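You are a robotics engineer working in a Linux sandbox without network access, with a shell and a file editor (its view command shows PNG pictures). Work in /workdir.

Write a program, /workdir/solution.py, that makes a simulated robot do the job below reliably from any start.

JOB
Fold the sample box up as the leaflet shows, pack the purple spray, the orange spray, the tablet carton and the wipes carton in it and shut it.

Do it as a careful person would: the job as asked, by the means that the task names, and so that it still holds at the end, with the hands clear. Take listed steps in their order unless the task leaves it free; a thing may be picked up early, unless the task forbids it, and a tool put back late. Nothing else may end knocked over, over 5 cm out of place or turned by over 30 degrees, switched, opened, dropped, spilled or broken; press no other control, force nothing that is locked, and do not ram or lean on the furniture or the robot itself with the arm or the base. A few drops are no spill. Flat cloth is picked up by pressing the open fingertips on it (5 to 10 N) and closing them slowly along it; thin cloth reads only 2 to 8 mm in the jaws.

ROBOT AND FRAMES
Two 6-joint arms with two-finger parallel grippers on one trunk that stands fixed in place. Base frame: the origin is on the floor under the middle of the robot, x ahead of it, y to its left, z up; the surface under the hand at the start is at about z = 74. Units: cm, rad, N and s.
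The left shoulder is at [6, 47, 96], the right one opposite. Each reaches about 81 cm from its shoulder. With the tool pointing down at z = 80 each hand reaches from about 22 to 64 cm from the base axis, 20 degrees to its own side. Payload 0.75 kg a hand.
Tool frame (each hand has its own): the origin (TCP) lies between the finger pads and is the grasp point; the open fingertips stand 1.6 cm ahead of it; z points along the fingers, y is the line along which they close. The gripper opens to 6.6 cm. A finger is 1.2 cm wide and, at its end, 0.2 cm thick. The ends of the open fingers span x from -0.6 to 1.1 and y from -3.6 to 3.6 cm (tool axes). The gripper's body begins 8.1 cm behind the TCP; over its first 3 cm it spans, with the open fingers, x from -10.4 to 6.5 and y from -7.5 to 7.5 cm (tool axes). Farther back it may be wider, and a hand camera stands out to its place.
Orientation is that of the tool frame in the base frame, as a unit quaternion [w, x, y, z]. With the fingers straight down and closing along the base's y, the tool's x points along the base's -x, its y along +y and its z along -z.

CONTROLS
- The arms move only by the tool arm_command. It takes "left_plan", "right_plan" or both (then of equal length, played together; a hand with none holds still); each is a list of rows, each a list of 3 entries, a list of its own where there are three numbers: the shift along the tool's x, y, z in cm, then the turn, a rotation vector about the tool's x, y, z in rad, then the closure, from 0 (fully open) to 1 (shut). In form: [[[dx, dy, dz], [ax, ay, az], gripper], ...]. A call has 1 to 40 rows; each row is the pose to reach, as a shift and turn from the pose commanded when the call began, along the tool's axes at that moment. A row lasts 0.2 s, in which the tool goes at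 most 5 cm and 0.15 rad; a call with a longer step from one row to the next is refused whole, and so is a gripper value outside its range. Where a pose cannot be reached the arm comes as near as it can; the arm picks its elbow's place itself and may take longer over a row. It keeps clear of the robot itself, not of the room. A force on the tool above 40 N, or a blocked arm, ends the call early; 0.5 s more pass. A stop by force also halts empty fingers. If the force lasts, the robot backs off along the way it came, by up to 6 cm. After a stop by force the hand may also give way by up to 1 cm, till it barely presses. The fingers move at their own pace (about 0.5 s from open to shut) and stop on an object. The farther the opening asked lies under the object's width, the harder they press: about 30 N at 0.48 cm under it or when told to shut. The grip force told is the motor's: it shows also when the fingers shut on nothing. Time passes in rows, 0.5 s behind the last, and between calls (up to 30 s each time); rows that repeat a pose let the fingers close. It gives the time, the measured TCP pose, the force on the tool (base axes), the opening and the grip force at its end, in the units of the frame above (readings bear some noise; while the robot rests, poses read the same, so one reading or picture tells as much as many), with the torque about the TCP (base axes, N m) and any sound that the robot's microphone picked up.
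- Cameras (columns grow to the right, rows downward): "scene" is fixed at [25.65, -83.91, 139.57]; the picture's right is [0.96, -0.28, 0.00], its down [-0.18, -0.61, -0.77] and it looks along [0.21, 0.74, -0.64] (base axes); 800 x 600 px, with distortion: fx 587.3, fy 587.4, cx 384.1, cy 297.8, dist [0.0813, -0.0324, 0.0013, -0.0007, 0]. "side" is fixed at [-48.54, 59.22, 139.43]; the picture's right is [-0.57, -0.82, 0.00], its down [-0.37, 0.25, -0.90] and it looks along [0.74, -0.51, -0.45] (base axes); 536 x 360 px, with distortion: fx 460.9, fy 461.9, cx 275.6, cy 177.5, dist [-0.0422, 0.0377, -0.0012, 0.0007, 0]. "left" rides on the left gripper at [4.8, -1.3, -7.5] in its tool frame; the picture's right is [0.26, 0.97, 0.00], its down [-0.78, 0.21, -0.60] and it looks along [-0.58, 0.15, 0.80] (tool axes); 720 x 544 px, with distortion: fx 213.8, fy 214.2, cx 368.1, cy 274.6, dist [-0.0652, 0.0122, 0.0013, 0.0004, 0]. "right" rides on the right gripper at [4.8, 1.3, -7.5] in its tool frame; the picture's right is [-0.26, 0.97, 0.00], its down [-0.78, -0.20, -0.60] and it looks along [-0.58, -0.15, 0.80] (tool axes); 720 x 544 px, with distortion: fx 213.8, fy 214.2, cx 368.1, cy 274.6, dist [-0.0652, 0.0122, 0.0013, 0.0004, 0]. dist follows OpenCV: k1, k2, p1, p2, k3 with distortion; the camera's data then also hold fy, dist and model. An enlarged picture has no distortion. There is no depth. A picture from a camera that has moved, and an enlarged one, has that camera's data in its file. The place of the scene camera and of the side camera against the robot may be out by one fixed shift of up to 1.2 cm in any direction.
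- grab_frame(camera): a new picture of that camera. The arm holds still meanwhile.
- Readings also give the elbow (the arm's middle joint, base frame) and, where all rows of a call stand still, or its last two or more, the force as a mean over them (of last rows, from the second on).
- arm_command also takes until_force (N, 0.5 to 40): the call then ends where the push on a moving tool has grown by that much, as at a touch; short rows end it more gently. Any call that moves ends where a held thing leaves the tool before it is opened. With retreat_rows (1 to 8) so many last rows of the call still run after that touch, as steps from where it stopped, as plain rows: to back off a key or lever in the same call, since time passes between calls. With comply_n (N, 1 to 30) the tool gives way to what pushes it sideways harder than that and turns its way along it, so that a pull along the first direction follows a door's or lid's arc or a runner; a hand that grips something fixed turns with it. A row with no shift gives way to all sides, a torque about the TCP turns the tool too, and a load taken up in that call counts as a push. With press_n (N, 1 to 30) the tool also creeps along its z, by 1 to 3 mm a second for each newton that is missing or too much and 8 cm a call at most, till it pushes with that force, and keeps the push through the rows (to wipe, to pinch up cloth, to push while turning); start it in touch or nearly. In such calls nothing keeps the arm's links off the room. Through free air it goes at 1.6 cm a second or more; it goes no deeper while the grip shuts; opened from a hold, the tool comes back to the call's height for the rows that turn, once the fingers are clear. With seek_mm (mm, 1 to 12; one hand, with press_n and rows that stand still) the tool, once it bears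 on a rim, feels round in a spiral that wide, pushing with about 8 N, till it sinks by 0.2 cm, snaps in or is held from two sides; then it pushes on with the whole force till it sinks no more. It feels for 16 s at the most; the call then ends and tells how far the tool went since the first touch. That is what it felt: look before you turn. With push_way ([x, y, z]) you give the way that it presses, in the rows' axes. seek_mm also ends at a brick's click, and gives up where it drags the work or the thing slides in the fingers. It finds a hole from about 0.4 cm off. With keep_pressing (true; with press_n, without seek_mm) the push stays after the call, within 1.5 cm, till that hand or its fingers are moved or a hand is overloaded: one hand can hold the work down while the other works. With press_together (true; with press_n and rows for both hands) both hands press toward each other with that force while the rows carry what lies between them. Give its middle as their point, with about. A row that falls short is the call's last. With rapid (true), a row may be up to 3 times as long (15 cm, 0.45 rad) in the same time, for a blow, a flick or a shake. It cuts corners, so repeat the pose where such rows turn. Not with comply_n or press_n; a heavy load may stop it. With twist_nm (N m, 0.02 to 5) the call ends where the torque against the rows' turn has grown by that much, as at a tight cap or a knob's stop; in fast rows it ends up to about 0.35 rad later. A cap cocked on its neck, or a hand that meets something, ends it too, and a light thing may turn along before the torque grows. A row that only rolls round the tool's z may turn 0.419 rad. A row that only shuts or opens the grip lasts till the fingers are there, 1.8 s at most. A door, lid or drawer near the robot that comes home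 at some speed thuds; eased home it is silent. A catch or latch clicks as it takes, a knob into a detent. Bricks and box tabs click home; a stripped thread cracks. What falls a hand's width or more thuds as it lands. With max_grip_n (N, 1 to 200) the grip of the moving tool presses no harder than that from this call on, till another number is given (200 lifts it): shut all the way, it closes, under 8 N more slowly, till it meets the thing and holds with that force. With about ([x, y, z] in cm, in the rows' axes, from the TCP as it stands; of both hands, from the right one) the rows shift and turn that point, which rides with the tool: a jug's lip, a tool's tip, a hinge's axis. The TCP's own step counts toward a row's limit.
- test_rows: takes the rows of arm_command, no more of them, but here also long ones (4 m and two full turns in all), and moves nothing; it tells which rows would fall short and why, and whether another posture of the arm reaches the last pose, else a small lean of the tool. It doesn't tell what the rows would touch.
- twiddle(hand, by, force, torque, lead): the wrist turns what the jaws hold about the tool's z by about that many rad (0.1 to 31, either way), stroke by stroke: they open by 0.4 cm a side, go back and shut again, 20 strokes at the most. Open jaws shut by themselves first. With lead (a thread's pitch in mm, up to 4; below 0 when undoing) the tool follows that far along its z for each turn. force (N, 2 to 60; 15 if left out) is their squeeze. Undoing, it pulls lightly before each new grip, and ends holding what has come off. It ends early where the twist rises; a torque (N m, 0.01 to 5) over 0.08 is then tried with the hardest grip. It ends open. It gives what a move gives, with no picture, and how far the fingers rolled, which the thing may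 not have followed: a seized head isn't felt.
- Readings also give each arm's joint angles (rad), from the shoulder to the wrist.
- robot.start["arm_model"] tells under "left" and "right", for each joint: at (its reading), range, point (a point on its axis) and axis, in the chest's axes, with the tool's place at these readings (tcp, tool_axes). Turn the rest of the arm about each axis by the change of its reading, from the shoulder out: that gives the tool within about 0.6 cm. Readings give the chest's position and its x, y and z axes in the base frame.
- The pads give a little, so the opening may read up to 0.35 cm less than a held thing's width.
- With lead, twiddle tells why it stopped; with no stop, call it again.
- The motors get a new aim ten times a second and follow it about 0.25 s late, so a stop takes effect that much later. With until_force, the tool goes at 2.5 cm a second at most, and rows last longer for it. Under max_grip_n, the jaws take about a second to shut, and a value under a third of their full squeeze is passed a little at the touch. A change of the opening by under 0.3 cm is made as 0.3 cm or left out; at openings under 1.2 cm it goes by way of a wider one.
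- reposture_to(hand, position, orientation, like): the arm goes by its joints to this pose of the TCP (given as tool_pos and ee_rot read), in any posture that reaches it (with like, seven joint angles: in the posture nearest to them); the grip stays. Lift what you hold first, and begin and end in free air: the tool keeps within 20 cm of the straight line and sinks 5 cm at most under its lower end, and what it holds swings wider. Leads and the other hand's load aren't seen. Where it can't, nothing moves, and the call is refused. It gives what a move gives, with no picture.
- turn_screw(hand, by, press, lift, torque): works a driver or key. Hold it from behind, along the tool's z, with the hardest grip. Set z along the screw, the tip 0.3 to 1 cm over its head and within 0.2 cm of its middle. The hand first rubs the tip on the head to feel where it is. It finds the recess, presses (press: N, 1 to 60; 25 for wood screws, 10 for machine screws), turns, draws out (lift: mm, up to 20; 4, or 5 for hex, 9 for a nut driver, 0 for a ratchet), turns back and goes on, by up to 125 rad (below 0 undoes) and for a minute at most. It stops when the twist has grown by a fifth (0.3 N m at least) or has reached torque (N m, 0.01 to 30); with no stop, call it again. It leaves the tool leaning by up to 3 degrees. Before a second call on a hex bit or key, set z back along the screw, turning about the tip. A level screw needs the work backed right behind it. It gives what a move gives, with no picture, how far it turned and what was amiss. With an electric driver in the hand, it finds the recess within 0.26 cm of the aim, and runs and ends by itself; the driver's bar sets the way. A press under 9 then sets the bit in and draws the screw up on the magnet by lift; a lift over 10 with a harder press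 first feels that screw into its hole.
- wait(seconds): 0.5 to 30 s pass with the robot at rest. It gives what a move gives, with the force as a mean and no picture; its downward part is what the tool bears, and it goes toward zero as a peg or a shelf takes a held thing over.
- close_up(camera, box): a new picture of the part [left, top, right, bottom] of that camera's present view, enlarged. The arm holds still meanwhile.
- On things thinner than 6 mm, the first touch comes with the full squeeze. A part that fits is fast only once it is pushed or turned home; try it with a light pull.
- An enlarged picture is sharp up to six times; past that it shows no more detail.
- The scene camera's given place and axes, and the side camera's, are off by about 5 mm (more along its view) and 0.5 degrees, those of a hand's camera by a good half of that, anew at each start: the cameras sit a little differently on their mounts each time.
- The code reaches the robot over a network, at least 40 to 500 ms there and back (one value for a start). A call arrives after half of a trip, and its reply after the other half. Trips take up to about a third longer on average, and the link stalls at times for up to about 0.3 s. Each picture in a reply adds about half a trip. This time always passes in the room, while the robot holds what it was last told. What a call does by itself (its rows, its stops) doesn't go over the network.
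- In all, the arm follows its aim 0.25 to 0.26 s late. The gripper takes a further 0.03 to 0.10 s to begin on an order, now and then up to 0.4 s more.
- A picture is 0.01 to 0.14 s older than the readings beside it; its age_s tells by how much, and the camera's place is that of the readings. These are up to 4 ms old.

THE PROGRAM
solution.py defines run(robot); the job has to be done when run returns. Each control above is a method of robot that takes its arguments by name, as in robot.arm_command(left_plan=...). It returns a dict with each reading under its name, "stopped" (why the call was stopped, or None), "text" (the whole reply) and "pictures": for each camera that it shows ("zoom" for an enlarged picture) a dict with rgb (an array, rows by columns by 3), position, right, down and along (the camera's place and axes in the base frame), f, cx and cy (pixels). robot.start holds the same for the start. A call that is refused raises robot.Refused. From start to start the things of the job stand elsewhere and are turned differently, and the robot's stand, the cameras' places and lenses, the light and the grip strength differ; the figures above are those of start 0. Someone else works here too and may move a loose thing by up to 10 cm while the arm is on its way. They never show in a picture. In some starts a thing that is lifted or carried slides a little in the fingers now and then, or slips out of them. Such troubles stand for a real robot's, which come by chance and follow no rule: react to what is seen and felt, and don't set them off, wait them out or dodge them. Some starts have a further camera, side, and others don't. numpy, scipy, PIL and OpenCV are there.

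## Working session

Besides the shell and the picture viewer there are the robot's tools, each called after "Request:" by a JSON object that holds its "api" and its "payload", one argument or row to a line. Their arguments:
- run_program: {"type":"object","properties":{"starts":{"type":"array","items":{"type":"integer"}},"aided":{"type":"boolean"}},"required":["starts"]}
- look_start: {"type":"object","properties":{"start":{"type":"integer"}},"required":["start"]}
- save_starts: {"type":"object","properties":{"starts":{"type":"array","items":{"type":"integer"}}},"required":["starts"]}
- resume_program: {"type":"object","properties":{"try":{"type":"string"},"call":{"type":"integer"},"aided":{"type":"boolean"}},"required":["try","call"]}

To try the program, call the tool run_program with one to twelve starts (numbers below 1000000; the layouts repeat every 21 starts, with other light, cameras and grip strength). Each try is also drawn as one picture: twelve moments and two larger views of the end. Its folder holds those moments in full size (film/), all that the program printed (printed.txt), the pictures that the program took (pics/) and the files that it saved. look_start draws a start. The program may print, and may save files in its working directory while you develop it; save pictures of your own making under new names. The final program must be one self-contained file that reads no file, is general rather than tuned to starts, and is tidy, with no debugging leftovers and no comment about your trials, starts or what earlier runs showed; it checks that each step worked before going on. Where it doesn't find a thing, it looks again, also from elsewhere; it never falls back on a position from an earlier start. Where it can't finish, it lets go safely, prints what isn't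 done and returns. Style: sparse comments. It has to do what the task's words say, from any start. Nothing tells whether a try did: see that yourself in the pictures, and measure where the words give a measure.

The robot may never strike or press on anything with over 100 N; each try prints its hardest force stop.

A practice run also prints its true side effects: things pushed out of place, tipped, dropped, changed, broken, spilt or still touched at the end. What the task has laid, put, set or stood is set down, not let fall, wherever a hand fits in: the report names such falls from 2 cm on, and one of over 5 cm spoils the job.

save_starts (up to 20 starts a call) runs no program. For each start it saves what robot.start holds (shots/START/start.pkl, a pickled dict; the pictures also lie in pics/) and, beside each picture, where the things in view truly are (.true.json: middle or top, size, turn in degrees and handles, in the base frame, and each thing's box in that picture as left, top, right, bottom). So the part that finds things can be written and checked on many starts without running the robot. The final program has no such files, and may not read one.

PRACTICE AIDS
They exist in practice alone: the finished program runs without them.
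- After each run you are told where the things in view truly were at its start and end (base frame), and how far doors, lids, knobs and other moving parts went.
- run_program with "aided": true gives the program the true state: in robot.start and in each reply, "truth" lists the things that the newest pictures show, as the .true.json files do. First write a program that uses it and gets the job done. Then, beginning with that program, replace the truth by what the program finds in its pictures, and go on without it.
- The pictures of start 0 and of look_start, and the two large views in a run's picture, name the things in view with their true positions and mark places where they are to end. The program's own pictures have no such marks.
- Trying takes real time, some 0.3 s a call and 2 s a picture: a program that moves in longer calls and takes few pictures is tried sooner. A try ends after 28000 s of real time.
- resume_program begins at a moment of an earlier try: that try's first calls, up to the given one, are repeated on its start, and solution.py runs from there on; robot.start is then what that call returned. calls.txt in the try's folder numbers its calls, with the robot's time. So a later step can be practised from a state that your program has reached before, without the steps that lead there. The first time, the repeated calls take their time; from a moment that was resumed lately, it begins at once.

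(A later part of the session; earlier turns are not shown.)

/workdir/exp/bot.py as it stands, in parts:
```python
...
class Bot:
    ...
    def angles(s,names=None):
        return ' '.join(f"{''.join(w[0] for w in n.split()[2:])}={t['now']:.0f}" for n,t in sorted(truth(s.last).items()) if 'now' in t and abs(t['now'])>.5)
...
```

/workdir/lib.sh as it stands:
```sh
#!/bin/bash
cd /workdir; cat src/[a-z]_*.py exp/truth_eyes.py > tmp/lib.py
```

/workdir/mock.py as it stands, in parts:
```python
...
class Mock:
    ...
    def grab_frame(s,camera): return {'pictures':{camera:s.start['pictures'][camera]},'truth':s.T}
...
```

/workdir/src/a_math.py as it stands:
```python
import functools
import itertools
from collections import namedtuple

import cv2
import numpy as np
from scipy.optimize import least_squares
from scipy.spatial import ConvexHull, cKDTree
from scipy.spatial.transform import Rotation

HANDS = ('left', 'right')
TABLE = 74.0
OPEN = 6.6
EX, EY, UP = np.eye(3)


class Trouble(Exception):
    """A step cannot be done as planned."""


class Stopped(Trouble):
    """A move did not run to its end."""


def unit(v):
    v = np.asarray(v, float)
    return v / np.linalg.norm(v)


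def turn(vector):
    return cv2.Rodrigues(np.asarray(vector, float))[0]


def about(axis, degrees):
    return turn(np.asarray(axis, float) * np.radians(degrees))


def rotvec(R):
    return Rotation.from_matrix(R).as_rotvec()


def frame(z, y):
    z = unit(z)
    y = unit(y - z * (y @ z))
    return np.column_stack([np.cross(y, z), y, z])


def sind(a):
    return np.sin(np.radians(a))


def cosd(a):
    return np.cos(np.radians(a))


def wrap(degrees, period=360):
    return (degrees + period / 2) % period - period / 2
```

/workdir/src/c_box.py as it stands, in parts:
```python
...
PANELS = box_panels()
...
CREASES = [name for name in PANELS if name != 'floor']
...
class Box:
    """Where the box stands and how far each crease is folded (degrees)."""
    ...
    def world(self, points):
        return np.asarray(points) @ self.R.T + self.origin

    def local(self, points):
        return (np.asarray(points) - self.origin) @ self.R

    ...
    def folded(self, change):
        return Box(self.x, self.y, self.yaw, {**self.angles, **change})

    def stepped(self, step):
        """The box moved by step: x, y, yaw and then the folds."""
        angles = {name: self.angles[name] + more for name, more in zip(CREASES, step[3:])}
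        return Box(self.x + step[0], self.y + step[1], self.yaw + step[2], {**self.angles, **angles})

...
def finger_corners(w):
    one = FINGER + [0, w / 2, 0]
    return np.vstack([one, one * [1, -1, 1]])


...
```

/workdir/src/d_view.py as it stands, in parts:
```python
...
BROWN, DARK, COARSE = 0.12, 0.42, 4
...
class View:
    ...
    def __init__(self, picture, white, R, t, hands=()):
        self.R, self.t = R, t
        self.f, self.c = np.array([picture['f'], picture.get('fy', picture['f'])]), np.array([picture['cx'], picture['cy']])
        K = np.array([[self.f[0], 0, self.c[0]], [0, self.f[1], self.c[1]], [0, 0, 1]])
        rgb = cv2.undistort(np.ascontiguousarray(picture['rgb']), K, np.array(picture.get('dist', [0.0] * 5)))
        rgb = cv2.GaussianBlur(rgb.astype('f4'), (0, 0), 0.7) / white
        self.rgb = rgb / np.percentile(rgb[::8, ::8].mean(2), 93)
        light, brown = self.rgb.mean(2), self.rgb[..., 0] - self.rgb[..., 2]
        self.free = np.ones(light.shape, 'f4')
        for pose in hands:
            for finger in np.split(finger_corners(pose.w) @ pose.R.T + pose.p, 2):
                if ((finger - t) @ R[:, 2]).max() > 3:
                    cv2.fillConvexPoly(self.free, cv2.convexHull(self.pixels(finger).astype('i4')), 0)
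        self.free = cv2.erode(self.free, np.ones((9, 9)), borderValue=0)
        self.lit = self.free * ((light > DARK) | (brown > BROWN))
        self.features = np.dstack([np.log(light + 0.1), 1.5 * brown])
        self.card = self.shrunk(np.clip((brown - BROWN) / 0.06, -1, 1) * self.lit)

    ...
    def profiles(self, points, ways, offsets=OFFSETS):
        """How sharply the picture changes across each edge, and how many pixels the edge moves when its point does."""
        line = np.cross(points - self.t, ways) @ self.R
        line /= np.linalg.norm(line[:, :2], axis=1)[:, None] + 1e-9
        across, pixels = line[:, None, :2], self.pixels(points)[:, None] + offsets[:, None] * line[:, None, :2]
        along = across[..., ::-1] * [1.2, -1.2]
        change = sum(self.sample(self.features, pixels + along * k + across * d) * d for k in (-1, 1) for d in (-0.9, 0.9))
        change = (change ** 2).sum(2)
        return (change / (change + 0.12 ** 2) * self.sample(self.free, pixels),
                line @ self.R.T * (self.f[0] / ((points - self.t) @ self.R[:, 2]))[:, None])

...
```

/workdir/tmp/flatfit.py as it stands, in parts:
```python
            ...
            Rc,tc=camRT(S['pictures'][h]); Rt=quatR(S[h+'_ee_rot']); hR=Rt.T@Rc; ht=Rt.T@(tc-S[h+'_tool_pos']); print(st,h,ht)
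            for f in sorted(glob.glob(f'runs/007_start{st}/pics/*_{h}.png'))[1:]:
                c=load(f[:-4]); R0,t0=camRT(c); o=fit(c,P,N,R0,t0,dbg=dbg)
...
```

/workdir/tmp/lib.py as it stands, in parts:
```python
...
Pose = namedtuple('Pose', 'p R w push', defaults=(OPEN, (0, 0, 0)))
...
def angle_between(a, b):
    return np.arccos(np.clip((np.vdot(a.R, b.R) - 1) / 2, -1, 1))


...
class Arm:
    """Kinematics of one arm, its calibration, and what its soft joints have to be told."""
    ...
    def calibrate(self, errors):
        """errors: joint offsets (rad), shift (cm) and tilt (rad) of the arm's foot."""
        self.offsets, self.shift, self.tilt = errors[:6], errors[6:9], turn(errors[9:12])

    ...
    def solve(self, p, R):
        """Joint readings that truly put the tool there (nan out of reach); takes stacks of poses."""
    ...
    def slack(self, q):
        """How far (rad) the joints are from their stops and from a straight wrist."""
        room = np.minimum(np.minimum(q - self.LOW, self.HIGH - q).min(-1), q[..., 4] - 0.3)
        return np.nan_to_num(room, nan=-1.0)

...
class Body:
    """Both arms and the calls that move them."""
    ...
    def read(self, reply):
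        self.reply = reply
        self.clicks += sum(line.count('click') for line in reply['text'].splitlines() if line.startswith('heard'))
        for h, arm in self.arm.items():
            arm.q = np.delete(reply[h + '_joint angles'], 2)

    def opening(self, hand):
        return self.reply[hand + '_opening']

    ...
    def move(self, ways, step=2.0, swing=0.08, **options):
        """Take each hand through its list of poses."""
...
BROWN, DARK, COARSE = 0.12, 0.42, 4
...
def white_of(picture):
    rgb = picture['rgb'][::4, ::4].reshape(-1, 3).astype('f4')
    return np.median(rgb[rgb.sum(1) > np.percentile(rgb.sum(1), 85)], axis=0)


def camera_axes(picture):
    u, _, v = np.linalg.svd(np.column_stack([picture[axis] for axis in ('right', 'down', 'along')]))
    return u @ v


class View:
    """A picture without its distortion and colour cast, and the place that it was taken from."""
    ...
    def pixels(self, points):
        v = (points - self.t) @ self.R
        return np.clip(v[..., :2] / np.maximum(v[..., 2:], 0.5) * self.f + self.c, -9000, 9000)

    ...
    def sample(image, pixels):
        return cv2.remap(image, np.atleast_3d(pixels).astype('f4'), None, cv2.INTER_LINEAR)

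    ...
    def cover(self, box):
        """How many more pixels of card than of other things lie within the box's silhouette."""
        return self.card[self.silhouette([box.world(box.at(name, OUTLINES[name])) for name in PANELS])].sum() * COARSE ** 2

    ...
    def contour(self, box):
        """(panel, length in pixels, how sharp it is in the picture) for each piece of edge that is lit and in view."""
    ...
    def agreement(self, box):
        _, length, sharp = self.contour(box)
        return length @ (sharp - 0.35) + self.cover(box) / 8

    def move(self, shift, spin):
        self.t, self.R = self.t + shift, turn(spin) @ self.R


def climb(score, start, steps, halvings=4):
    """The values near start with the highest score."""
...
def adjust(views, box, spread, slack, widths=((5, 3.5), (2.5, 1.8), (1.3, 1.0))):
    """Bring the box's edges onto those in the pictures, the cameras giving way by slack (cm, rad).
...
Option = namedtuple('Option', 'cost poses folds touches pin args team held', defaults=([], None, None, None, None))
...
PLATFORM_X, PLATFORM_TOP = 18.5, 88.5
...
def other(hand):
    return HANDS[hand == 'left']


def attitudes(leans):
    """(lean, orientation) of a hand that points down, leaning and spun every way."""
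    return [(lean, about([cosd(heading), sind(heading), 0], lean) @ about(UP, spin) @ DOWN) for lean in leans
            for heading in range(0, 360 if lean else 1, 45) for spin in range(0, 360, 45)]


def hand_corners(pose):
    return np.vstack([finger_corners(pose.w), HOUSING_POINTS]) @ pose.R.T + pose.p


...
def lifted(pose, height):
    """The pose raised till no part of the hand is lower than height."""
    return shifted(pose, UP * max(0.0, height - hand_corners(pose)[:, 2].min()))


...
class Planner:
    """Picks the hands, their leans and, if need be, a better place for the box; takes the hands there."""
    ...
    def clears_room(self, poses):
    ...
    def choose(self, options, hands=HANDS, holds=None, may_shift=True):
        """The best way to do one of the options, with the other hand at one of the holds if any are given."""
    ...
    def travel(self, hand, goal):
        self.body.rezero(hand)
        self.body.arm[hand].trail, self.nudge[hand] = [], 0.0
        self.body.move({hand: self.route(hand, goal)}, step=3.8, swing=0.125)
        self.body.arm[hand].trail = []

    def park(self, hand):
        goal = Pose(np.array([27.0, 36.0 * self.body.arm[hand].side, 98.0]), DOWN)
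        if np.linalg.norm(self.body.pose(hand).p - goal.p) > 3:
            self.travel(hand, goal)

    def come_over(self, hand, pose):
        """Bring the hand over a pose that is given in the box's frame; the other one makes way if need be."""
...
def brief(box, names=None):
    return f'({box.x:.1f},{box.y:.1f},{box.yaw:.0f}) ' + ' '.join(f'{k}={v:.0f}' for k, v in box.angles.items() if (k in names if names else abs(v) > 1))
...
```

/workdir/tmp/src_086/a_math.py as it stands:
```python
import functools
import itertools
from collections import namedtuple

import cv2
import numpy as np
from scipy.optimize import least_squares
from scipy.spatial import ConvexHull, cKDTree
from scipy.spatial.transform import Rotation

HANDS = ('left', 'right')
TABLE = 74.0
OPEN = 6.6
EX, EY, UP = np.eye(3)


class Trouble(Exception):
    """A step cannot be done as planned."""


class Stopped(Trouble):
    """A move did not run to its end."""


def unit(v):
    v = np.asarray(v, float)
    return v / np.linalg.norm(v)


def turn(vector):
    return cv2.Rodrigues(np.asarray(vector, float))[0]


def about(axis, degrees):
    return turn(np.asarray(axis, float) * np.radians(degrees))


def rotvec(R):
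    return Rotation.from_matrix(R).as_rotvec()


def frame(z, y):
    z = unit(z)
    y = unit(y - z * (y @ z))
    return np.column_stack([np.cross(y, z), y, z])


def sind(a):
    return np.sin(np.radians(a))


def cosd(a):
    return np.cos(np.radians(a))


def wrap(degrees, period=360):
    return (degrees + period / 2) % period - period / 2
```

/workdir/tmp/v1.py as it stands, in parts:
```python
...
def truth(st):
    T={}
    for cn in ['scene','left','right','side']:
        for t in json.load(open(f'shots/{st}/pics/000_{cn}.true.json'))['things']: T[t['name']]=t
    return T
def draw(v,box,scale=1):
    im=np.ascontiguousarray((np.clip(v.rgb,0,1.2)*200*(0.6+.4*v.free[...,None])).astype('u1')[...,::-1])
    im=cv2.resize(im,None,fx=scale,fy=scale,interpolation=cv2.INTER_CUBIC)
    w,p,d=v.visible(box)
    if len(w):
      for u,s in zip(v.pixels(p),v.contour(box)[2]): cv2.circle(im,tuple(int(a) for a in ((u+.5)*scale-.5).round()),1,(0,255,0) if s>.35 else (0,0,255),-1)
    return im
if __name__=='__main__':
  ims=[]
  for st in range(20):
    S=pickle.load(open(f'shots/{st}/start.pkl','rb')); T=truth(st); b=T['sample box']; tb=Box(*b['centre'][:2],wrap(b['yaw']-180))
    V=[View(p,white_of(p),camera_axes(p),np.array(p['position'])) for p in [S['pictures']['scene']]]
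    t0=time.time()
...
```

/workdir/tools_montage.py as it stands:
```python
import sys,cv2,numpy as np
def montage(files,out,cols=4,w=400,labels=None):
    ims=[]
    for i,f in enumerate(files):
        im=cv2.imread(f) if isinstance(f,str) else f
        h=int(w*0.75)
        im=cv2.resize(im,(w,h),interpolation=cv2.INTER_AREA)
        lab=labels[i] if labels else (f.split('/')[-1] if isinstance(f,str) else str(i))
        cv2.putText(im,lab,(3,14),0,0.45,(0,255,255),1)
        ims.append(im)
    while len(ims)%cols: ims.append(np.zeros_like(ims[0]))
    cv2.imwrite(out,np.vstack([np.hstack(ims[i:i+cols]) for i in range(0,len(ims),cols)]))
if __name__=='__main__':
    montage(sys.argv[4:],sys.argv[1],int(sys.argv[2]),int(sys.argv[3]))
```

View /workdir/tmp/m.png

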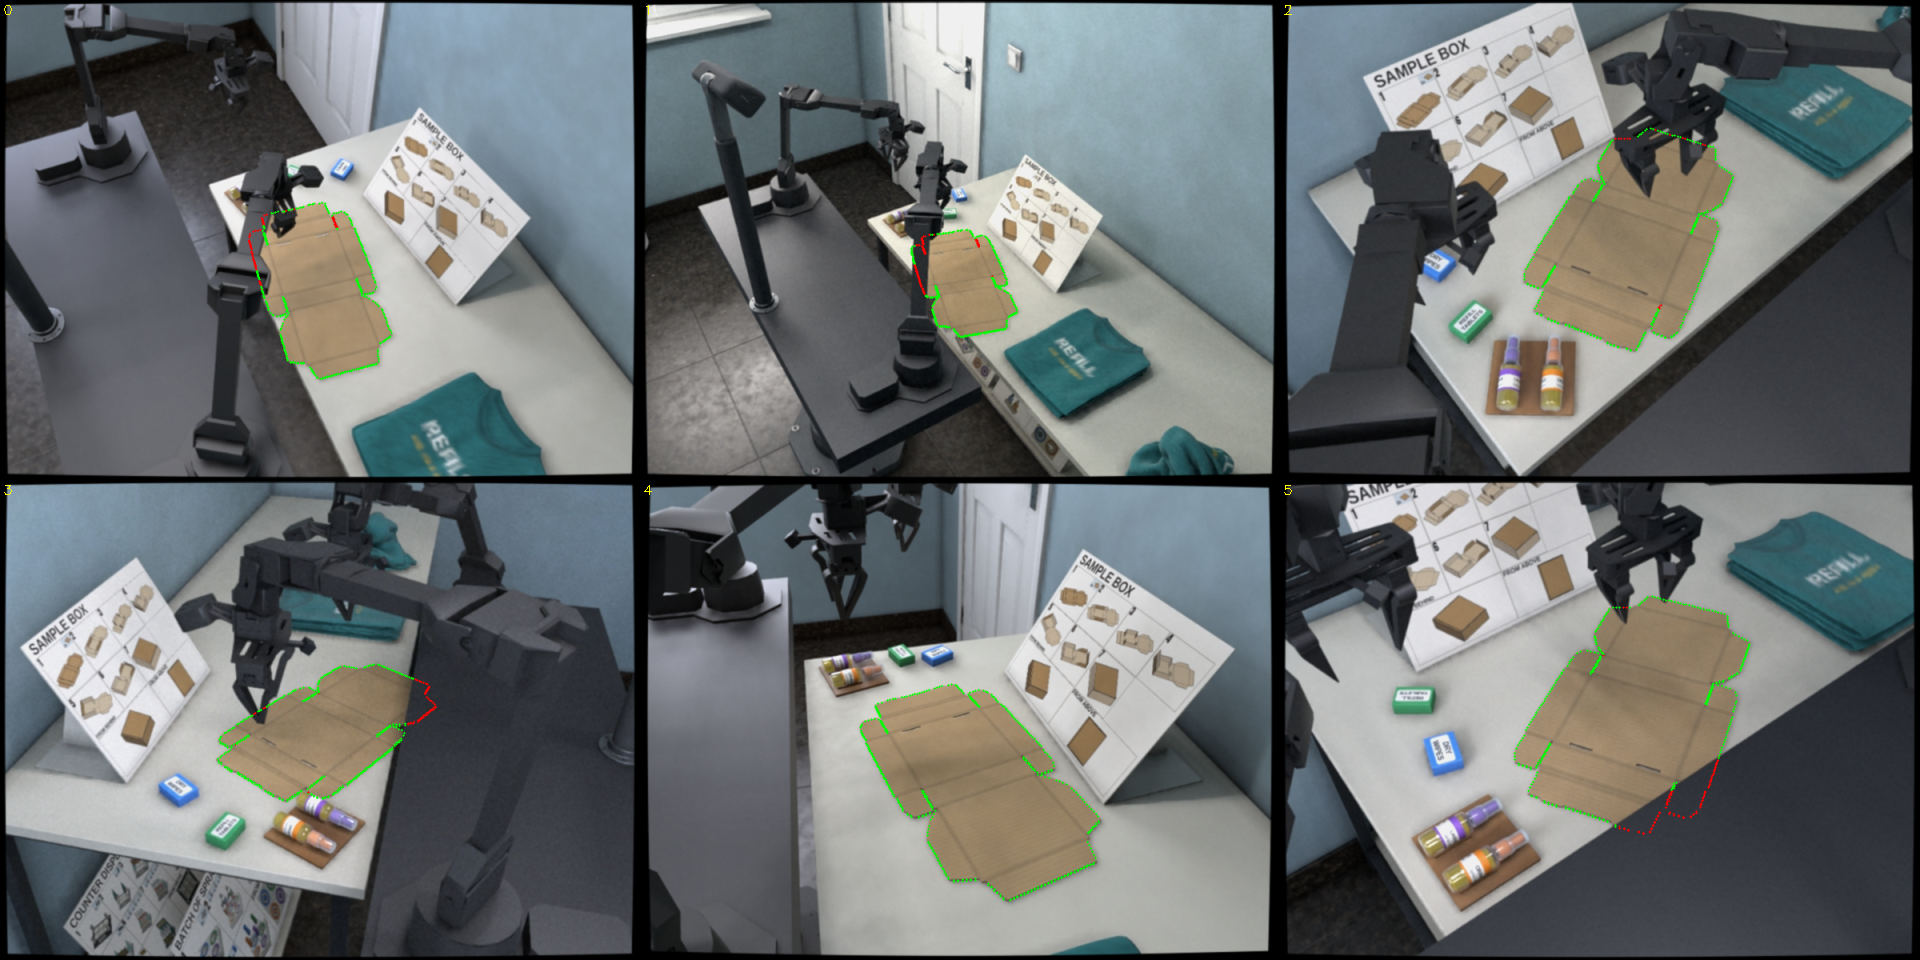

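```bash
cd /workdir && cat > src/h_eyes.py <<'EOF'
# ---------------------------------------------------------------- looking

Sighting = namedtuple('Sighting', 'hand q R t weight')
ERRORS = np.repeat([0.05, 0.05, 0.6, 0.009, 0.3, 0.006], 3)
FLAT = np.full(len(CREASES), 0.01)


def matched(views, box, names=PANELS):
    """The length (pixels) of those panels' edges that is in view, and the share of it that the pictures bear out."""
    panel, length, sharp = np.hstack([view.contour(box) for view in views])
    length = length * np.isin(panel, [list(PANELS).index(name) for name in names])
    return length.sum(), length @ (sharp > 0.35) / (length.sum() + 1)


def recognise(views, guess, changed):
    """The box as the pictures show it, and how unsure (cm or degrees) its x, y, yaw and folds remain."""
    loose = [3 + CREASES.index(name) for name in changed]
    spread = np.array([1.5, 1.5, 4] + [15 if name in changed else 2.5 if guess.angles[name] > 3 else 0.7 for name in CREASES])
    steps = np.diag([2.0, 2.0, 6.0] + [12.0] * len(CREASES))[[0, 1, 2] + loose]
    step = climb(lambda step: sum(view.cover(guess.stepped(step)) for view in views) - 120 * np.abs(step / spread).sum(),
                 0 * spread, steps, 3)[0]
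    found = []
    for box in [guess] + [guess.stepped(step)] * bool(step.any()):
        tried = [copy.copy(view) for view in views]
        box = adjust(tried, box, spread, (0.1, 0.002))[0]
        for name in changed:
            box = max((box.folded({name: angle}) for angle in [box.angles[name], *range(0, 125, 3)]),
                      key=lambda box: sum(view.agreement(box) for view in tried) - 0.5 * abs(box.angles[name] - guess.angles[name]))
        box, known = adjust(tried, box, spread, (0.1, 0.002), ((2.5, 1.8), (1.3, 1.0)))
        found.append((sum(view.agreement(box) for view in tried), box, known, tried))
    _, box, known, views = max(found, key=lambda entry: entry[0])
    prior = 1 / np.concatenate([spread, np.tile(np.repeat((0.1, 0.002), 3), len(views))]) ** 2
    doubt = np.sqrt(np.diag(np.linalg.inv(known + np.diag(prior))))[:len(spread)]
    if matched(views, box)[1] < 0.7:
        doubt[:3] = spread[:3]
    for name, index in zip(changed, loose):
        length, share = matched(views, box, [name])
        if length < 40 or share < 0.55:
            doubt[index] = spread[index]
    return box, doubt


class Eyes:
    """Calibrates the arms on the flat blank and then keeps track of the box."""

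    def __init__(self, planner):
        self.plan, self.body, self.robot = planner, planner.body, planner.body.robot
        start = self.robot.start
        self.white = {camera: white_of(picture) for camera, picture in start['pictures'].items()}
        self.errors, self.mount, self.sightings = {hand: 0 * ERRORS for hand in HANDS}, {}, []
        for hand in HANDS:
            R, picture = Rotation.from_quat(np.roll(start[hand + '_ee_rot'], -1)).as_matrix(), start['pictures'][hand]
            self.mount[hand] = R.T @ camera_axes(picture), np.subtract(picture['position'], start[hand + '_tool_pos']) @ R

    def camera(self, hand, q):
        """Where a hand's camera truly is at these joint readings."""
        (R, t), errors = self.mount[hand], self.errors[hand]
        place, axes = self.body.arm[hand].place(q)
        return axes @ turn(errors[15:]) @ R, place + axes @ (t + errors[12:15])

    def picture(self, camera):
        return self.robot.grab_frame(camera=camera)['pictures'][camera]

    def view(self, camera, picture=None):
        picture = picture or self.picture(camera)
        R, t, hands = camera_axes(picture), np.array(picture['position'], float), [self.body.pose(hand) for hand in HANDS]
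        if camera not in HANDS:
            return View(picture, self.white[camera], R, t, hands)
        tool = R @ self.mount[camera][0].T
        q = Arm(camera).solve(t - tool @ self.mount[camera][1], tool)
        hands[HANDS.index(camera)] = Pose(*self.body.arm[camera].place(q), self.body.opening(camera))
        view = View(picture, self.white[camera], *self.camera(camera, q), hands)
        view.q = q
        return view

    def find_blank(self, pictures):
        views = [self.view(camera, picture) for camera, picture in pictures.items()]

        def score(place):
            return sum(view.cover(Box(*place)) * (np.linalg.norm(view.t - [40, 0, TABLE]) / view.f[0]) ** 2 for view in views)

        seeds = sorted(itertools.product((34, 44, 54), (-24, -12, 0, 12), range(-180, 180, 30)), key=score)[-4:]
        place = max((climb(score, seed, np.diag([4, 4, 12])) for seed in seeds), key=lambda found: found[1])[0]
        box = adjust(views, Box(*place), np.r_[2, 2, 5, FLAT], (0.8, 0.01))[0]
        length, share = matched(views, box)
        return box if length > 350 and share > 0.75 else None

    def sight(self, hand, view):
        """Note where a picture of the flat blank puts the hand's camera, and calibrate anew."""
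        box, first = self.plan.box, not any(sighting.hand == hand for sighting in self.sightings)

        def score(change):
            moved = copy.copy(view)
            moved.move(change[:3], change[3:] / 25)
            return moved.cover(box) - 60 * change @ change

        change = climb(score, np.zeros(6), np.eye(6), 2)[0]
        view.move(change[:3], change[3:] / 25)
        for _ in range(2 + first):
            known = adjust([view], box, np.r_[1e-3, 1e-3, 1e-3, FLAT], (1.0, 0.03))[1][-6:, -6:]
        length, share = matched([view], box)
        if length > 400 and share > 0.85:
            unsure = np.linalg.inv(known + np.diag(np.repeat([0.01, 10], 3))) + np.diag(np.repeat([0.02, 0.0006], 3) ** 2)
            self.sightings.append(Sighting(hand, view.q, box.R.T @ view.R, box.local(view.t), np.linalg.cholesky(np.linalg.inv(unsure)).T))
            self.settle()
        self.debug('sight', view, length, share) #DEBUG

    def settle(self):
        """Fit the errors of both arms and cameras, and the blank's place, to all sightings."""
        def misfits(values):
            box, found = self.plan.home.stepped(values[:3] * self.anchor), [values]
            for hand, errors in zip(HANDS, values[3:].reshape(2, -1) * ERRORS):
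                self.errors[hand] = errors
                self.body.arm[hand].calibrate(errors)
            for hand, q, R, t, weight in self.sightings:
                axes, place = self.camera(hand, q)
                found.append(weight @ np.r_[place - box.world(t), cv2.Rodrigues(axes @ (box.R @ R).T)[0][:, 0]])
            self.plan.box = box
            return np.concatenate(found)

        start = np.concatenate([np.zeros(3)] + [self.errors[hand] / ERRORS for hand in HANDS])
        self.misfit = misfits(least_squares(misfits, start, loss='soft_l1', f_scale=2.0, max_nfev=8).x)

    anchor = 1.5

    def lookouts(self, hand, count):
        """Poses over the blank that are as unlike each other as the arm's joints allow."""
        box, arm = self.plan.box, self.body.arm[hand]
        poses = [lifted(Pose(box.world((x, y, 0)) - R[:, 2] * 14, R), TABLE + 11)
                 for x, y in itertools.product((-9, 9), (12, -3, -20)) for _, R in attitudes((0, 20, 38))]
        joints = arm.solve(np.array([pose.p for pose in poses]), np.array([pose.R for pose in poses]))
        fit = [k for k in np.flatnonzero((arm.slack(joints) > 0.2) & (np.abs(joints[:, 5]) < 2.4))
               if hand_corners(poses[k])[:, 0].min() > 15 and poses[k].p[0] > PLATFORM_X + 5 and self.plan.clears_room([poses[k]])]
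        marks, chosen = joints * [3, 3, 3, 1.3, 2, 0.8], []
        while len(chosen) < min(count, len(fit)):
            chosen.append(max(fit, key=lambda k: np.linalg.norm(marks[k] - marks[chosen], axis=1).min(initial=99)))
        q = arm.q
        while chosen:
            nearest = min(chosen, key=lambda k: np.abs(joints[k] - q).max())
            chosen.remove(nearest)
            q = joints[nearest]
            yield poses[nearest]

    def survey(self):
        """Find the blank, calibrate both arms on it and find the table's edge."""
        plan, pictures = self.plan, self.robot.start['pictures']
        plan.box = self.find_blank({camera: pictures[camera] for camera in pictures if camera not in HANDS})
        if not plan.box:
            for hand in HANDS:
                plan.park(hand)
            pictures = {camera: self.picture(camera) for camera in pictures}
            plan.box = self.find_blank(pictures)
        if not plan.box:
            raise Trouble('the flat box is not to be seen')
        plan.home = plan.box
        self.debug('home') #DEBUG
        for hand in HANDS:
            self.sight(hand, self.view(hand, pictures[hand]))
        views = []
        for hand in HANDS:
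            plan.park(other(hand))
            for pose in self.lookouts(hand, 11):
                plan.travel(hand, pose)
                views.append(self.view(hand))
                self.sight(hand, views[-1])
            if sum(sighting.hand == hand for sighting in self.sightings) < 6:
                raise Trouble(f'the {hand} arm could not be calibrated')
        plan.home = plan.box
        xs = np.arange(16, 40, 0.5)
        ground = np.stack(np.meshgrid(xs, np.arange(-42, 26), [TABLE]), -1)[:, :, 0]
        lit, card = np.transpose([[view.sample(image, view.pixels(ground)) for image in (
            view.lit * (view.rgb.mean(2) > 0.62), view.rgb[..., 0] - view.rgb[..., 2])] for view in views], (1, 0, 2, 3))
        plan.table_edge = xs[np.argmax(((lit * (card < BROWN)).sum(0) > 1.5).mean(0) > 0.2)]
        return views

    def look(self, hand, changed=()):
        """Find the box anew, with more cameras and from elsewhere if need be; changed names creases that have been worked."""
        needed = np.array([0.15, 0.15, 0.8] + [2.0 if name in changed else 99 for name in CREASES])
        views = []
        for view in self.views(hand):
            views.append(view)
            box, doubt = recognise(views, self.plan.box, changed)
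            if (doubt < needed).all():
                break
        else:
            if (doubt > 3 * needed)[:3].any():
                raise Trouble('the box cannot be made out')
        self.plan.box = box

    def views(self, hand):
        yield self.view(hand)
        yield self.view(other(hand))
        box = self.plan.box
        options = [Option(lean / 40 + self.plan.turning(hand, box.R @ R), [lifted(Pose(np.array([0, y, 0]) - R[:, 2] * 20, R), max(box.top, 12) + 4)], [{}], [])
                   for y in (2, -12) for lean, R in attitudes((0, 25))]
        for _ in range(2):
            option = self.plan.choose(options, [hand], may_shift=False).option
            options = [a for a in options if angle_between(a.poses[0], option.poses[0]) > 1.2]
            self.plan.come_over(hand, option.poses[0])
            yield self.view(hand)


EOF
python3 - <<'EOF'
s=open('/workdir/src/a_math.py').read()
s=s.replace("import functools","import copy\nimport functools")
open('/workdir/src/a_math.py','w').write(s)
EOF
./lib.sh; cat > tmp/v2.py <<'EOF'
exec(open('tmp/v1.py').read().split("if __name__")[0])
class Rob:
    class Refused(Exception): pass
def load(p):
    c=json.load(open(p[:-4]+'.json')); c['rgb']=cv2.imread(p)[...,::-1]; return c
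ims=[]
def dbg(self,what,view=None,*a):
    if what=='sight':
        ims.append(draw(view,self.plan.box)); print(np.array(a),end=' ')
Eyes.debug=dbg
for st in (9,16):
    r=Rob(); r.start=pickle.load(open(f'shots/{st}/start.pkl','rb')); plan=Planner(Body(r)); e=Eyes(plan); P=r.start['pictures']
    b=truth(st)['sample box']; print(b['centre'],b['yaw']-180)
    plan.home=plan.box=e.find_blank({c:P[c] for c in ('scene','side')}); print(brief(plan.box)); t0=time.time()
    for h in HANDS:
        for f in sorted(glob.glob(f'runs/007_start{st}/pics/*_{h}.png')):
            e.sight(h,e.view(h,load(f)))
    print('\n',time.time()-t0,plan.box.x,plan.box.y,plan.box.yaw,len(e.sightings))
    for h in HANDS: print(h,e.errors[h]*np.repeat([57.3,57.3,1,57.3,1,57.3],3))
    print(np.sqrt((e.misfit[39:].reshape(-1,6)**2).mean(1)))
    print('pos',np.array([e.camera(s.hand,s.q)[1]-plan.box.world(s.t) for s in e.sightings]).std(0))
montage(ims[:60:7],'tmp/m.png',3,600)
EOF
PYTHONPATH=$PYTHONPATH:. python3 tmp/v2.py
```

```text
[38.3, -8.9, 74.1] -4.0
(38.6,-8.8,-4) 
[633.39   0.97] [1100.22    1.  ] [877.1   1. ] [934.58   0.98] [692.39   1.  ] [994.45   1.  ] [917.9    0.99] [839.51   0.99] [868.46   0.94] [1132.84    0.97] [873.49   1.  ] [856.41   0.99] [788.27   0.8 ] [1430.14    1.  ] [693.82   1.  ] [913.85   1.  ] [850.46   1.  ] [707.35   1.  ] [865.76   1.  ] [707.     0.99] [987.16   1.  ] [1187.67    1.  ] [877.12   0.99] [952.01   0.99] [829.28   0.99] [869.43   1.  ] [644.4   1. ] [742.73   0.98] [1467.8    1. ] [948.91   0.99] [747.87   1.  ] [561.37   0.98] [749.17   1.  ] [756.15   0.98] [796.95   1.  ] [602.32   0.99] [967.68   1.  ] [1001.14    1.  ] [907.57   0.97] [405.06   1.  ] [1038.53    1.  ] 
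 24.5736563205719 38.56827711319322 -9.03378810100764 -4.048440440421644 40
left [ 0.13  0.5   0.04  0.15 -1.59  0.01  0.11 -0.03  0.17 -0.49  0.07 -0.    0.09  0.03 -0.36 -0.15 -0.11 -0.01]
right [ 0.69  0.1  -0.12 -2.72 -1.06 -1.2  -0.1   0.08  0.08  0.23  0.38  0.02  0.28  0.04 -0.14 -0.13 -0.24 -0.01]
[0.83 0.99 1.03 1.03 1.   0.67 1.04 0.76 4.13 0.4  1.15 0.52 0.64 0.57 1.24 7.   0.92 0.38 1.3  4.14 0.71 1.03 0.42 0.62 0.51 1.04 2.27 0.68 0.85 0.93 1.83 1.01 0.66 1.13 0.81 0.25 0.35 0.58 2.07
 0.89]
pos [0.25 0.19 0.19]
[41.3, -4.1, 74.2] -4.0
(41.7,-4.9,-4) 
[461.95   1.  ] [1169.89    1.  ] [773.74   1.  ] [879.21   1.  ] [781.44   0.99] [775.93   1.  ] [770.27   1.  ] [507.58   1.  ] [653.11   1.  ] [517.56   1.  ] [1082.33    0.98] [914.91   1.  ] [894.56   0.94] [1319.68    1.  ] [1187.91    0.96] [985.16   1.  ] [714.31   0.98] [895.9   1. ] [1552.61    1.  ] [599.98   1.  ] [639.55   0.68] [1014.49    1.  ] [748.14   0.99] [977.97   0.99] [1043.11    0.99] [1350.77    1.  ] [712.26   0.99] [549.18   1.  ] [981.66   0.95] [507.49   1.  ] [825.17   0.99] [693.05   0.99] [649.42   0.98] [878.6   1. ] [1234.38    0.99] [795.82   0.94] [595.3   1. ] [701.47   0.98] [715.19   1.  ] [453.17   0.99] [773.1    0.99] [758.43   1.  ] [945.03   1.  ] [801.52   0.97] [896.93   0.98] [473.51   1.  ] 
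 29.279424905776978 41.56263064612869 -4.4853037310332615 -3.7719314485023427 45
left [ 1.39  1.05 -0.5  -5.47  0.7  -2.59  0.41 -1.02  0.34  0.33 -0.39 -0.04 -0.23  0.22  0.04 -0.31 -0.07  0.02]
right [-0.66  0.78  0.    1.53 -0.36  0.47  0.27 -0.47  0.13  0.31 -0.4  -0.02  0.18  0.09 -0.44  0.1  -0.09  0.  ]
[ 0.59  0.64  1.09  0.64  0.84  0.7   0.93  0.77  1.16  0.61  1.03  0.64  1.23  1.4   1.05  0.79  2.32  0.45  0.81  1.51  0.7   0.54  1.03  1.28  1.65  1.51  1.94  1.31  0.9   1.11  9.22  1.14  1.32
  1.5   1.65  1.28  1.05  1.25 11.23  1.58  1.52  1.37  2.38  1.46  1.55]
pos [0.21 0.5  0.25]
```

```bash
cd /workdir && cat >> tmp/v2.py <<'EOF'
bad=np.argsort(-np.sqrt((e.misfit[39:].reshape(-1,6)**2).mean(1)))[:3]
n=len(ims)-46; sel=[n+k+(k>=20) for k in bad]
for k in bad:
    s=e.sightings[k]; print(s.q, e.camera(s.hand,s.q)[1]-plan.box.world(s.t))
montage([ims[k] for k in sel]+[ims[8],ims[16],ims[20]],'tmp/m.png',3,620)
EOF
PYTHONPATH=$PYTHONPATH:. python3 tmp/v2.py | tail -3
```

```text
[0.74 0.18 2.15 0.43 0.7  1.36] [ 0.06 -1.76 -0.91]
[ 0.81 -0.05  2.31  0.03  0.76 -1.31] [ 0.91 -1.9   1.08]
[0.93 0.93 0.76 0.03 1.4  1.56] [-0.42  0.08 -0.05]
```

View /workdir/tmp/m.png

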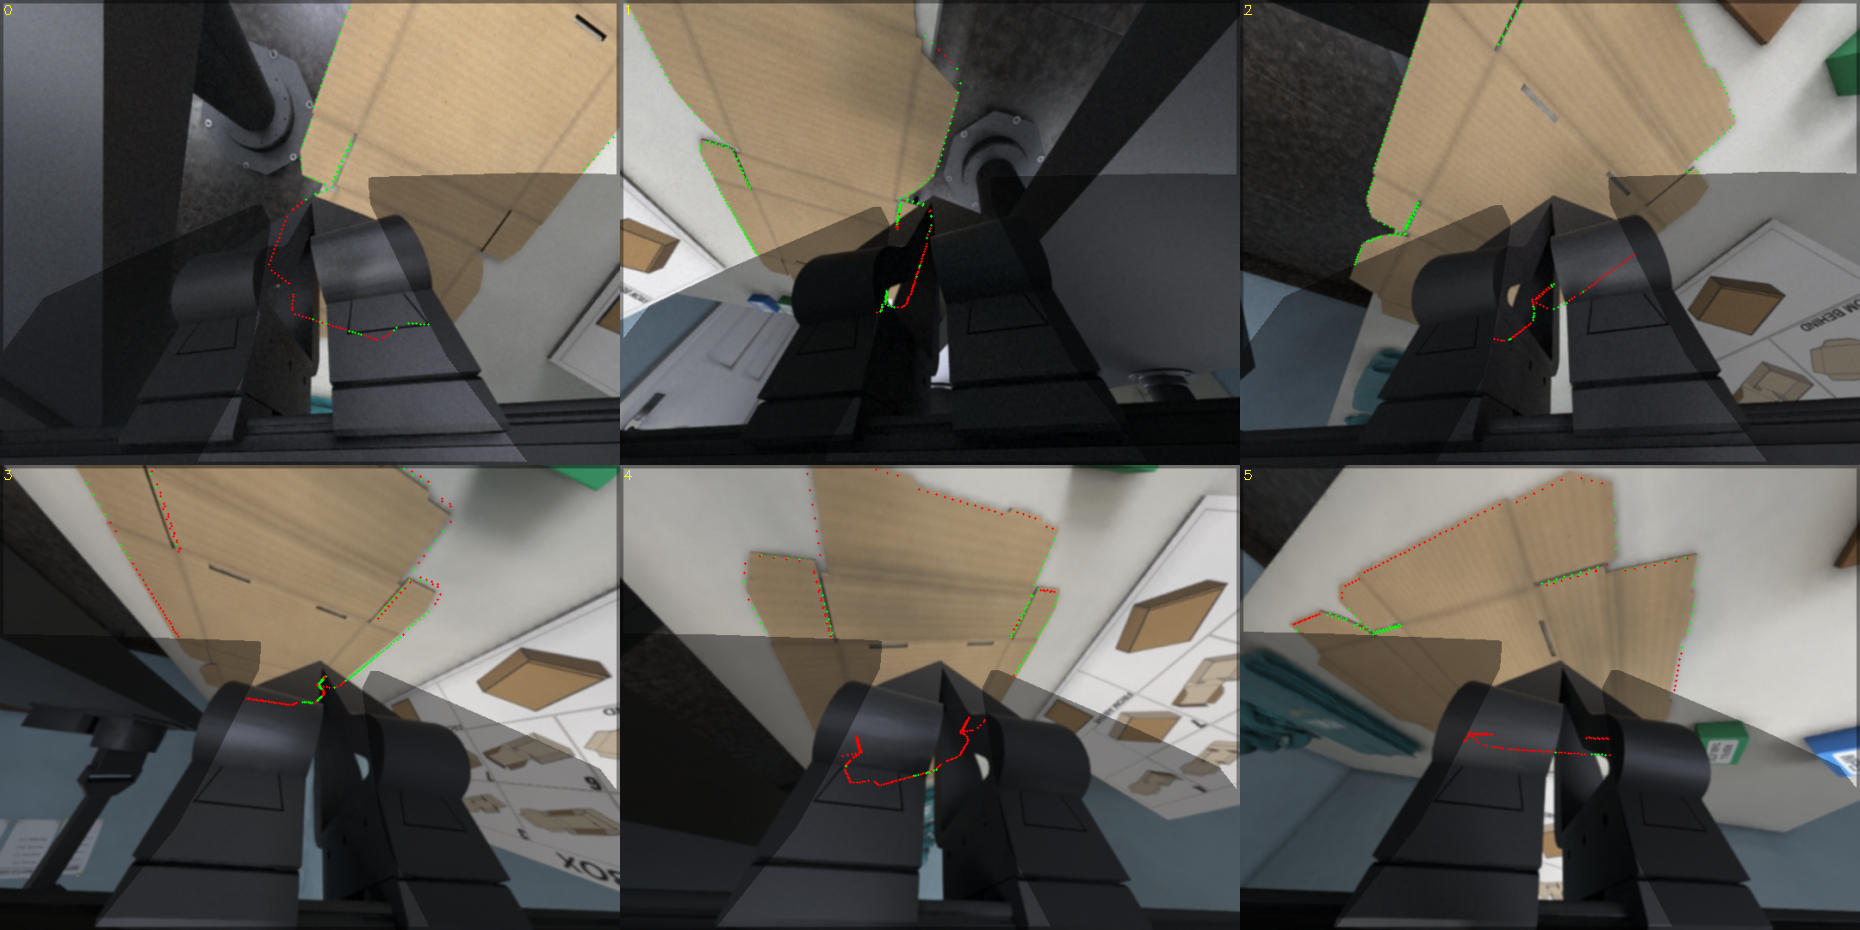

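```bash
cd /workdir && python3 - <<'EOF'
s=open('src/d_view.py').read()
a=s.index("        self.free = np.ones(light.shape, 'f4')"); b=s.index("        self.features =")
s=s[:a]+'''        fingers = np.zeros(light.shape, 'u1')
        for pose in hands:
            for finger in np.split(finger_corners(pose.w) @ pose.R.T + pose.p, 2):
                if ((finger - t) @ R[:, 2]).max() > 3:
                    cv2.fillConvexPoly(fingers, cv2.convexHull(self.pixels(finger).astype('i4')), 1)
        fingers = cv2.morphologyEx(cv2.dilate(fingers, np.ones((13, 13))) & (light < 0.62) & (brown < BROWN), cv2.MORPH_OPEN, np.ones((4, 4)))
        self.free = cv2.erode(1 - fingers.astype('f4'), np.ones((9, 9)), borderValue=0)
        self.lit = self.free * ((light > DARK) | (brown > BROWN))
        self.near_card = self.free * cv2.dilate((brown > BROWN).astype('f4'), np.ones((7, 7)))
'''+s[b:]
s=s.replace("return (change / (change + 0.12 ** 2) * self.sample(self.free, pixels),","return (change / (change + 0.12 ** 2) * self.sample(self.near_card, pixels),")
open('src/d_view.py','w').write(s)
s=open('src/h_eyes.py').read()
s=s.replace('''            self.settle()
        self.debug('sight', view, length, share) #DEBUG
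''','''        self.debug('sight', view, length, share) #DEBUG
        if sum(sighting.hand == hand for sighting in self.sightings) in (1, 3, 6):
            self.settle()
''').replace('''could not be calibrated')
''','''could not be calibrated')
        self.settle()
''')
open('src/h_eyes.py','w').write(s)
s=open('tmp/v2.py').read()
s=s.replace("            e.sight(h,e.view(h,load(f)))","            plan.body.reply[h+'_opening']=6.6 if '000_' in f else 0\n            e.sight(h,e.view(h,load(f)))").replace("    print('\\n',time","    e.settle(); print('\\n',time").replace("print(np.array(a),end=' ')","print('%.2f'%a[1],end=' ')")
open('tmp/v2.py','w').write(s)
EOF
./lib.sh; PYTHONPATH=$PYTHONPATH:. python3 tmp/v2.py; for r in 074 077 082; do ls runs/${r}_start9/pics | grep -cE "(left|right).png"; done; cat runs/077_start9/printed.txt | cut -c1-170 | head -60
```

```text
[38.3, -8.9, 74.1] -4.0
(38.6,-8.8,-4) 
0.95 1.00 0.99 0.97 1.00 1.00 0.99 0.99 1.00 0.96 0.99 0.99 0.99 0.99 1.00 1.00 1.00 1.00 0.97 0.99 1.00 0.98 0.99 0.98 0.98 1.00 0.86 0.90 0.93 0.99 0.99 0.98 0.99 0.94 1.00 0.98 0.99 1.00 0.97 1.00 0.99 
 7.383654356002808 38.59482009609994 -9.04728806624254 -4.047376441943909 41
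left [ 0.11  0.58  0.03  0.17 -1.72  0.03  0.12 -0.02  0.31 -0.46  0.1  -0.01  0.09  0.01 -0.33 -0.2  -0.07 -0.  ]
right [ 0.68  0.05 -0.1  -2.76 -1.07 -1.2  -0.12  0.06 -0.    0.23  0.35  0.02  0.27  0.06 -0.2  -0.12 -0.2  -0.02]
[1.2  1.04 1.26 0.93 0.79 0.62 1.07 0.73 0.88 0.43 1.26 0.58 0.97 0.87 0.74 0.86 0.77 0.78 2.4  1.26 1.1  0.52 1.1  0.35 0.69 0.52 1.14 1.1  0.53 0.85 0.88 0.87 1.37 0.57 1.3  0.6  0.33 0.36 0.25
 2.09 1.04]
pos [0.14 0.09 0.14]
[41.3, -4.1, 74.2] -4.0
(41.7,-4.8,-4) 
1.00 1.00 0.99 1.00 0.99 1.00 1.00 1.00 1.00 1.00 0.99 1.00 0.99 1.00 0.96 0.99 0.99 1.00 1.00 1.00 1.00 1.00 1.00 0.99 0.99 0.99 0.97 1.00 0.96 1.00 0.99 1.00 0.86 0.98 0.87 1.00 1.00 0.94 0.98 0.99 0.98 0.99 0.99 1.00 0.97 1.00 
 8.01671814918518 41.41484854852513 -4.187312884113172 -3.8574744501192137 46
left [ 1.52  1.05 -0.42 -5.48  0.68 -2.57  0.4  -0.64  0.32  0.27 -0.37 -0.05 -0.22  0.21  0.01 -0.32 -0.09  0.02]
right [-0.74  0.35  0.1   1.51 -0.29  0.44 -0.02 -0.08  0.15  0.11 -0.2  -0.02  0.17  0.09 -0.35  0.1  -0.11  0.  ]
[0.63 0.47 1.16 0.5  0.88 0.88 0.63 0.78 0.93 0.58 0.97 0.54 0.98 1.47 0.78 0.68 0.7  0.48 0.8  1.51 0.61 0.8  0.57 0.26 0.68 0.84 0.61 1.28 0.76 0.83 0.82 0.8  1.59 0.55 0.89 0.63 0.5  0.43 0.69
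 0.71 0.74 0.57 0.38 0.57 0.82 1.  ]
pos [0.13 0.3  0.17]
[0.84 0.36 1.88 0.27 0.87 1.42] [-0.25  0.46 -0.61]
[ 0.93  1.01  0.58 -0.44  1.62  1.86] [0.19 0.06 0.08]
[ 0.56  0.82  1.03  0.57  1.43 -1.1 ] [0.12 0.03 0.07]
78
84
33
right lean 0 plan 43 peak 29 P 25 38/5.33(5.72)/7N slid -0.3 | (35.7,-10.4,-3) side+=15
right lean 0 plan 66 peak 29 P 24 65/4.77 65/4.77(4.95)/4N slid -0.2 | (35.4,-10.6,-4) side+=30
right lean 0 plan 85 peak 28 P 27 94/3.48 94/3.48(4.29)/0N slid -0.1 | (33.7,-10.6,-4) side+=47
right lean 0 plan 149 peak 29 P 26 100/3.15 139/1.26 139/1.26(1.22)/8N slid 0.0 | (33.5,-10.6,-4) side+=73
right lean 0 plan 165 peak 27 P 26 148/1.29 148/1.29(1.16)/11N slid 0.1 | (33.2,-10.6,-4) side+=82
right lean 0 plan 165 peak 25 P 29 162/1.41 162/1.41(1.19)/19N slid 0.0 | (33.1,-10.6,-4) side+=90
right lean -12 plan 43 peak 34 P 23 36/4.96(5.72)/6N slid -0.1 | (38.9,-10.0,-5) side-=13
right lean -12 plan 64 peak 34 P 19 59/4.66 59/4.66(5.02)/5N slid 0.0 | (40.3,-9.7,-5) side-=27
right lean -12 plan 82 peak 33 P 24 85/3.74 85/3.74(4.43)/0N slid 0.0 | (41.2,-9.8,-5) side-=42
right lean -12 plan 129 peak 33 P 25 113/2.37 130/1.44 130/1.44(1.74)/0N slid 0.0 | (41.6,-9.8,-5) side-=69
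right lean -12 plan 161 peak 33 P 21 157/1.44 157/1.44(1.31)/14N slid 0.1 | (38.5,-9.8,-2) side-=82
right lean -12 plan 165 peak 33 P 20 161/1.37 161/1.37(1.19)/18N slid 0.1 | (38.7,-9.8,-2) side-=88
left ear plan 171 bent (160, 82) | (33.2,-8.1,2) side+=82 fore ear+=83
left ear plan 182 bent (172, 82) | (33.3,-8.1,2) side+=82 fore ear+=92
left ear plan 171 bent (94, 94) | (35.7,-9.8,14) side-=94 fore ear-=94
right ear plan 171 bent (161, 79) | (35.8,-9.8,14) side+=79 rear ear+=83
right ear plan 182 bent (172, 76) | (35.8,-9.9,14) side+=76 rear ear+=92
stopped in row 18 (right hand): the force on the tool passed its limit at 40 N, of 27 rows
right ear plan 171 bent (157, 80) | (37.9,-8.3,18) side-=78 rear ear-=82
right ear plan 182 bent (172, 66) | (37.9,-8.3,18) side-=70 rear ear-=93
right straighten | (37.5,-8.4,18) side+=91 side-=70
right straighten | (37.4,-8.4,18) side+=90 side-=89
  lifted right + op 0.18 N 32.9 | (37.5,-8.3,18) side+=82 side-=89
  down | (37.3,-8.4,18) front=4 rim=2 inner=2 side+=90 side-=89
  up | (37.3,-8.4,18) front=58 rim=8 inner=7 side+=90 side-=89
left prise | (37.2,-8.5,18) front=26 rim=1 inner=1 side+=89 side-=89
  55,19 op 0.18 N 0.1 F [-9. 16.  5.]  | (31.9,-8.3,20) front=60 rim=9 inner=8 side+=89 side-=67 fore ear+=92 fore ear-=76
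  86,26 op 0.18 N 0.0 F [-10.  19.   4.]  | (31.9,-8.3,20) front=91 rim=12 inner=10 side+=89 side-=68 fore ear+=103 fore ear-=95
  85,48 op 0.59 N 0.5 F [-7. 11.  4.]  | (31.9,-8.3,20) front=91 rim=45 inner=12 side+=89 side-=75 fore ear+=106 fore ear-=104
  84,71 op 4.51 N 1.6 F [ 0. -0.  7.]  | (31.9,-8.3,20) front=79 rim=90 inner=18 side+=90 side-=90 fore ear+=92 fore ear-=89
  86,90 op 4.0 N 1.8 F [ 0. -2. -1.]  | (31.9,-8.3,20) front=89 rim=97 inner=61 side+=91 side-=90 fore ear+=90 fore ear-=90
  89,90 op 2.77 N 2.2 F [-6.  7. -1.]  | (31.9,-8.3,20) front=89 rim=97 inner=61 side+=91 side-=90 fore ear+=90 fore ear-=90
  91,90 op 1.63 N 21.1 F [ 11. -21.  -7.]  | (31.9,-8.2,20) front=90 rim=76 inner=91 side+=91 side-=90 fore ear+=90 fore ear-=90
  seat op 0.93 N 11.5 clicks 0 | (31.9,-8.3,20) front=90 rim=74 inner=106
  seat op 0.96 N 8.0 clicks 2 | (31.9,-8.3,20) front=90 rim=80 inner=100
left front lean 12 | (31.8,-8.4,20) front=90 rim=80 inner=99
right lean -24 plan 51 peak 27 P 24 0/4.48(5.48)/0N slid -0.6 | (31.2,-8.7,20) wing+=0
right lean -24 plan 51 peak 27 P 24 0/4.51(5.48)/0N slid -0.6 | (30.6,-9.1,20) wing+=0
right lean -24 plan 51 peak 26 P 26 0/4.44(5.48)/0N slid -0.8 | (29.8,-9.6,21) wing+=0
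right lean -24 plan 51 peak 26 P 25 0/4.74(5.48)/0N slid -0.4 | (29.5,-9.8,20) wing+=0
right lean -24 plan 51 peak 26 P 26 0/4.44(5.48)/0N slid -0.1 | (29.4,-9.9,19) wing+=0
right lean -24 plan 51 peak 25 P 25 0/4.48(5.48)/0N slid -0.1 | (29.3,-10.0,18) wing+=0
right lean -24 plan 51 peak 25 P 26 0/4.62(5.48)/0N slid -0.1 | (29.1,-9.9,16) wing+=0
right lean -24 plan 51 peak 25 P 23 0/4.4(5.48)/0N slid -0.0 | (29.0,-9.9,15) wing+=0
right lean -24 plan 51 peak 24 P 26 0/4.59(5.48)/0N slid -0.0 | (28.9,-10.0,14) wing+=0
Traceback (most recent call last):
  File "solution.py", line 1232, in run
    f.raise_flap(['wing' + m], (0, 2, -2), 68, 80, 166)
    ~~~~~~~~~~~~^^^^^^^^^^^^^^^^^^^^^^^^^^^^^^^^^^^^^^^
  File "solution.py", line 999, in raise_flap
    self.crease(chain, low, high, lambda goal: self.stroke(chain, spots, goal), most)
    ~~~~~~~~~~~^^^^^^^^^^^^^^^^^^^^^^^^^^^^^^^^^^^^^^^^^^^^^^^^^^^^^^^^^^^^^^^^^^^^^^
  File "solution.py", line 996, in crease
    raise Trouble(f'the {chain[0]} does not stay up')
<run_path>.Trouble: the wing+ does not stay up
```

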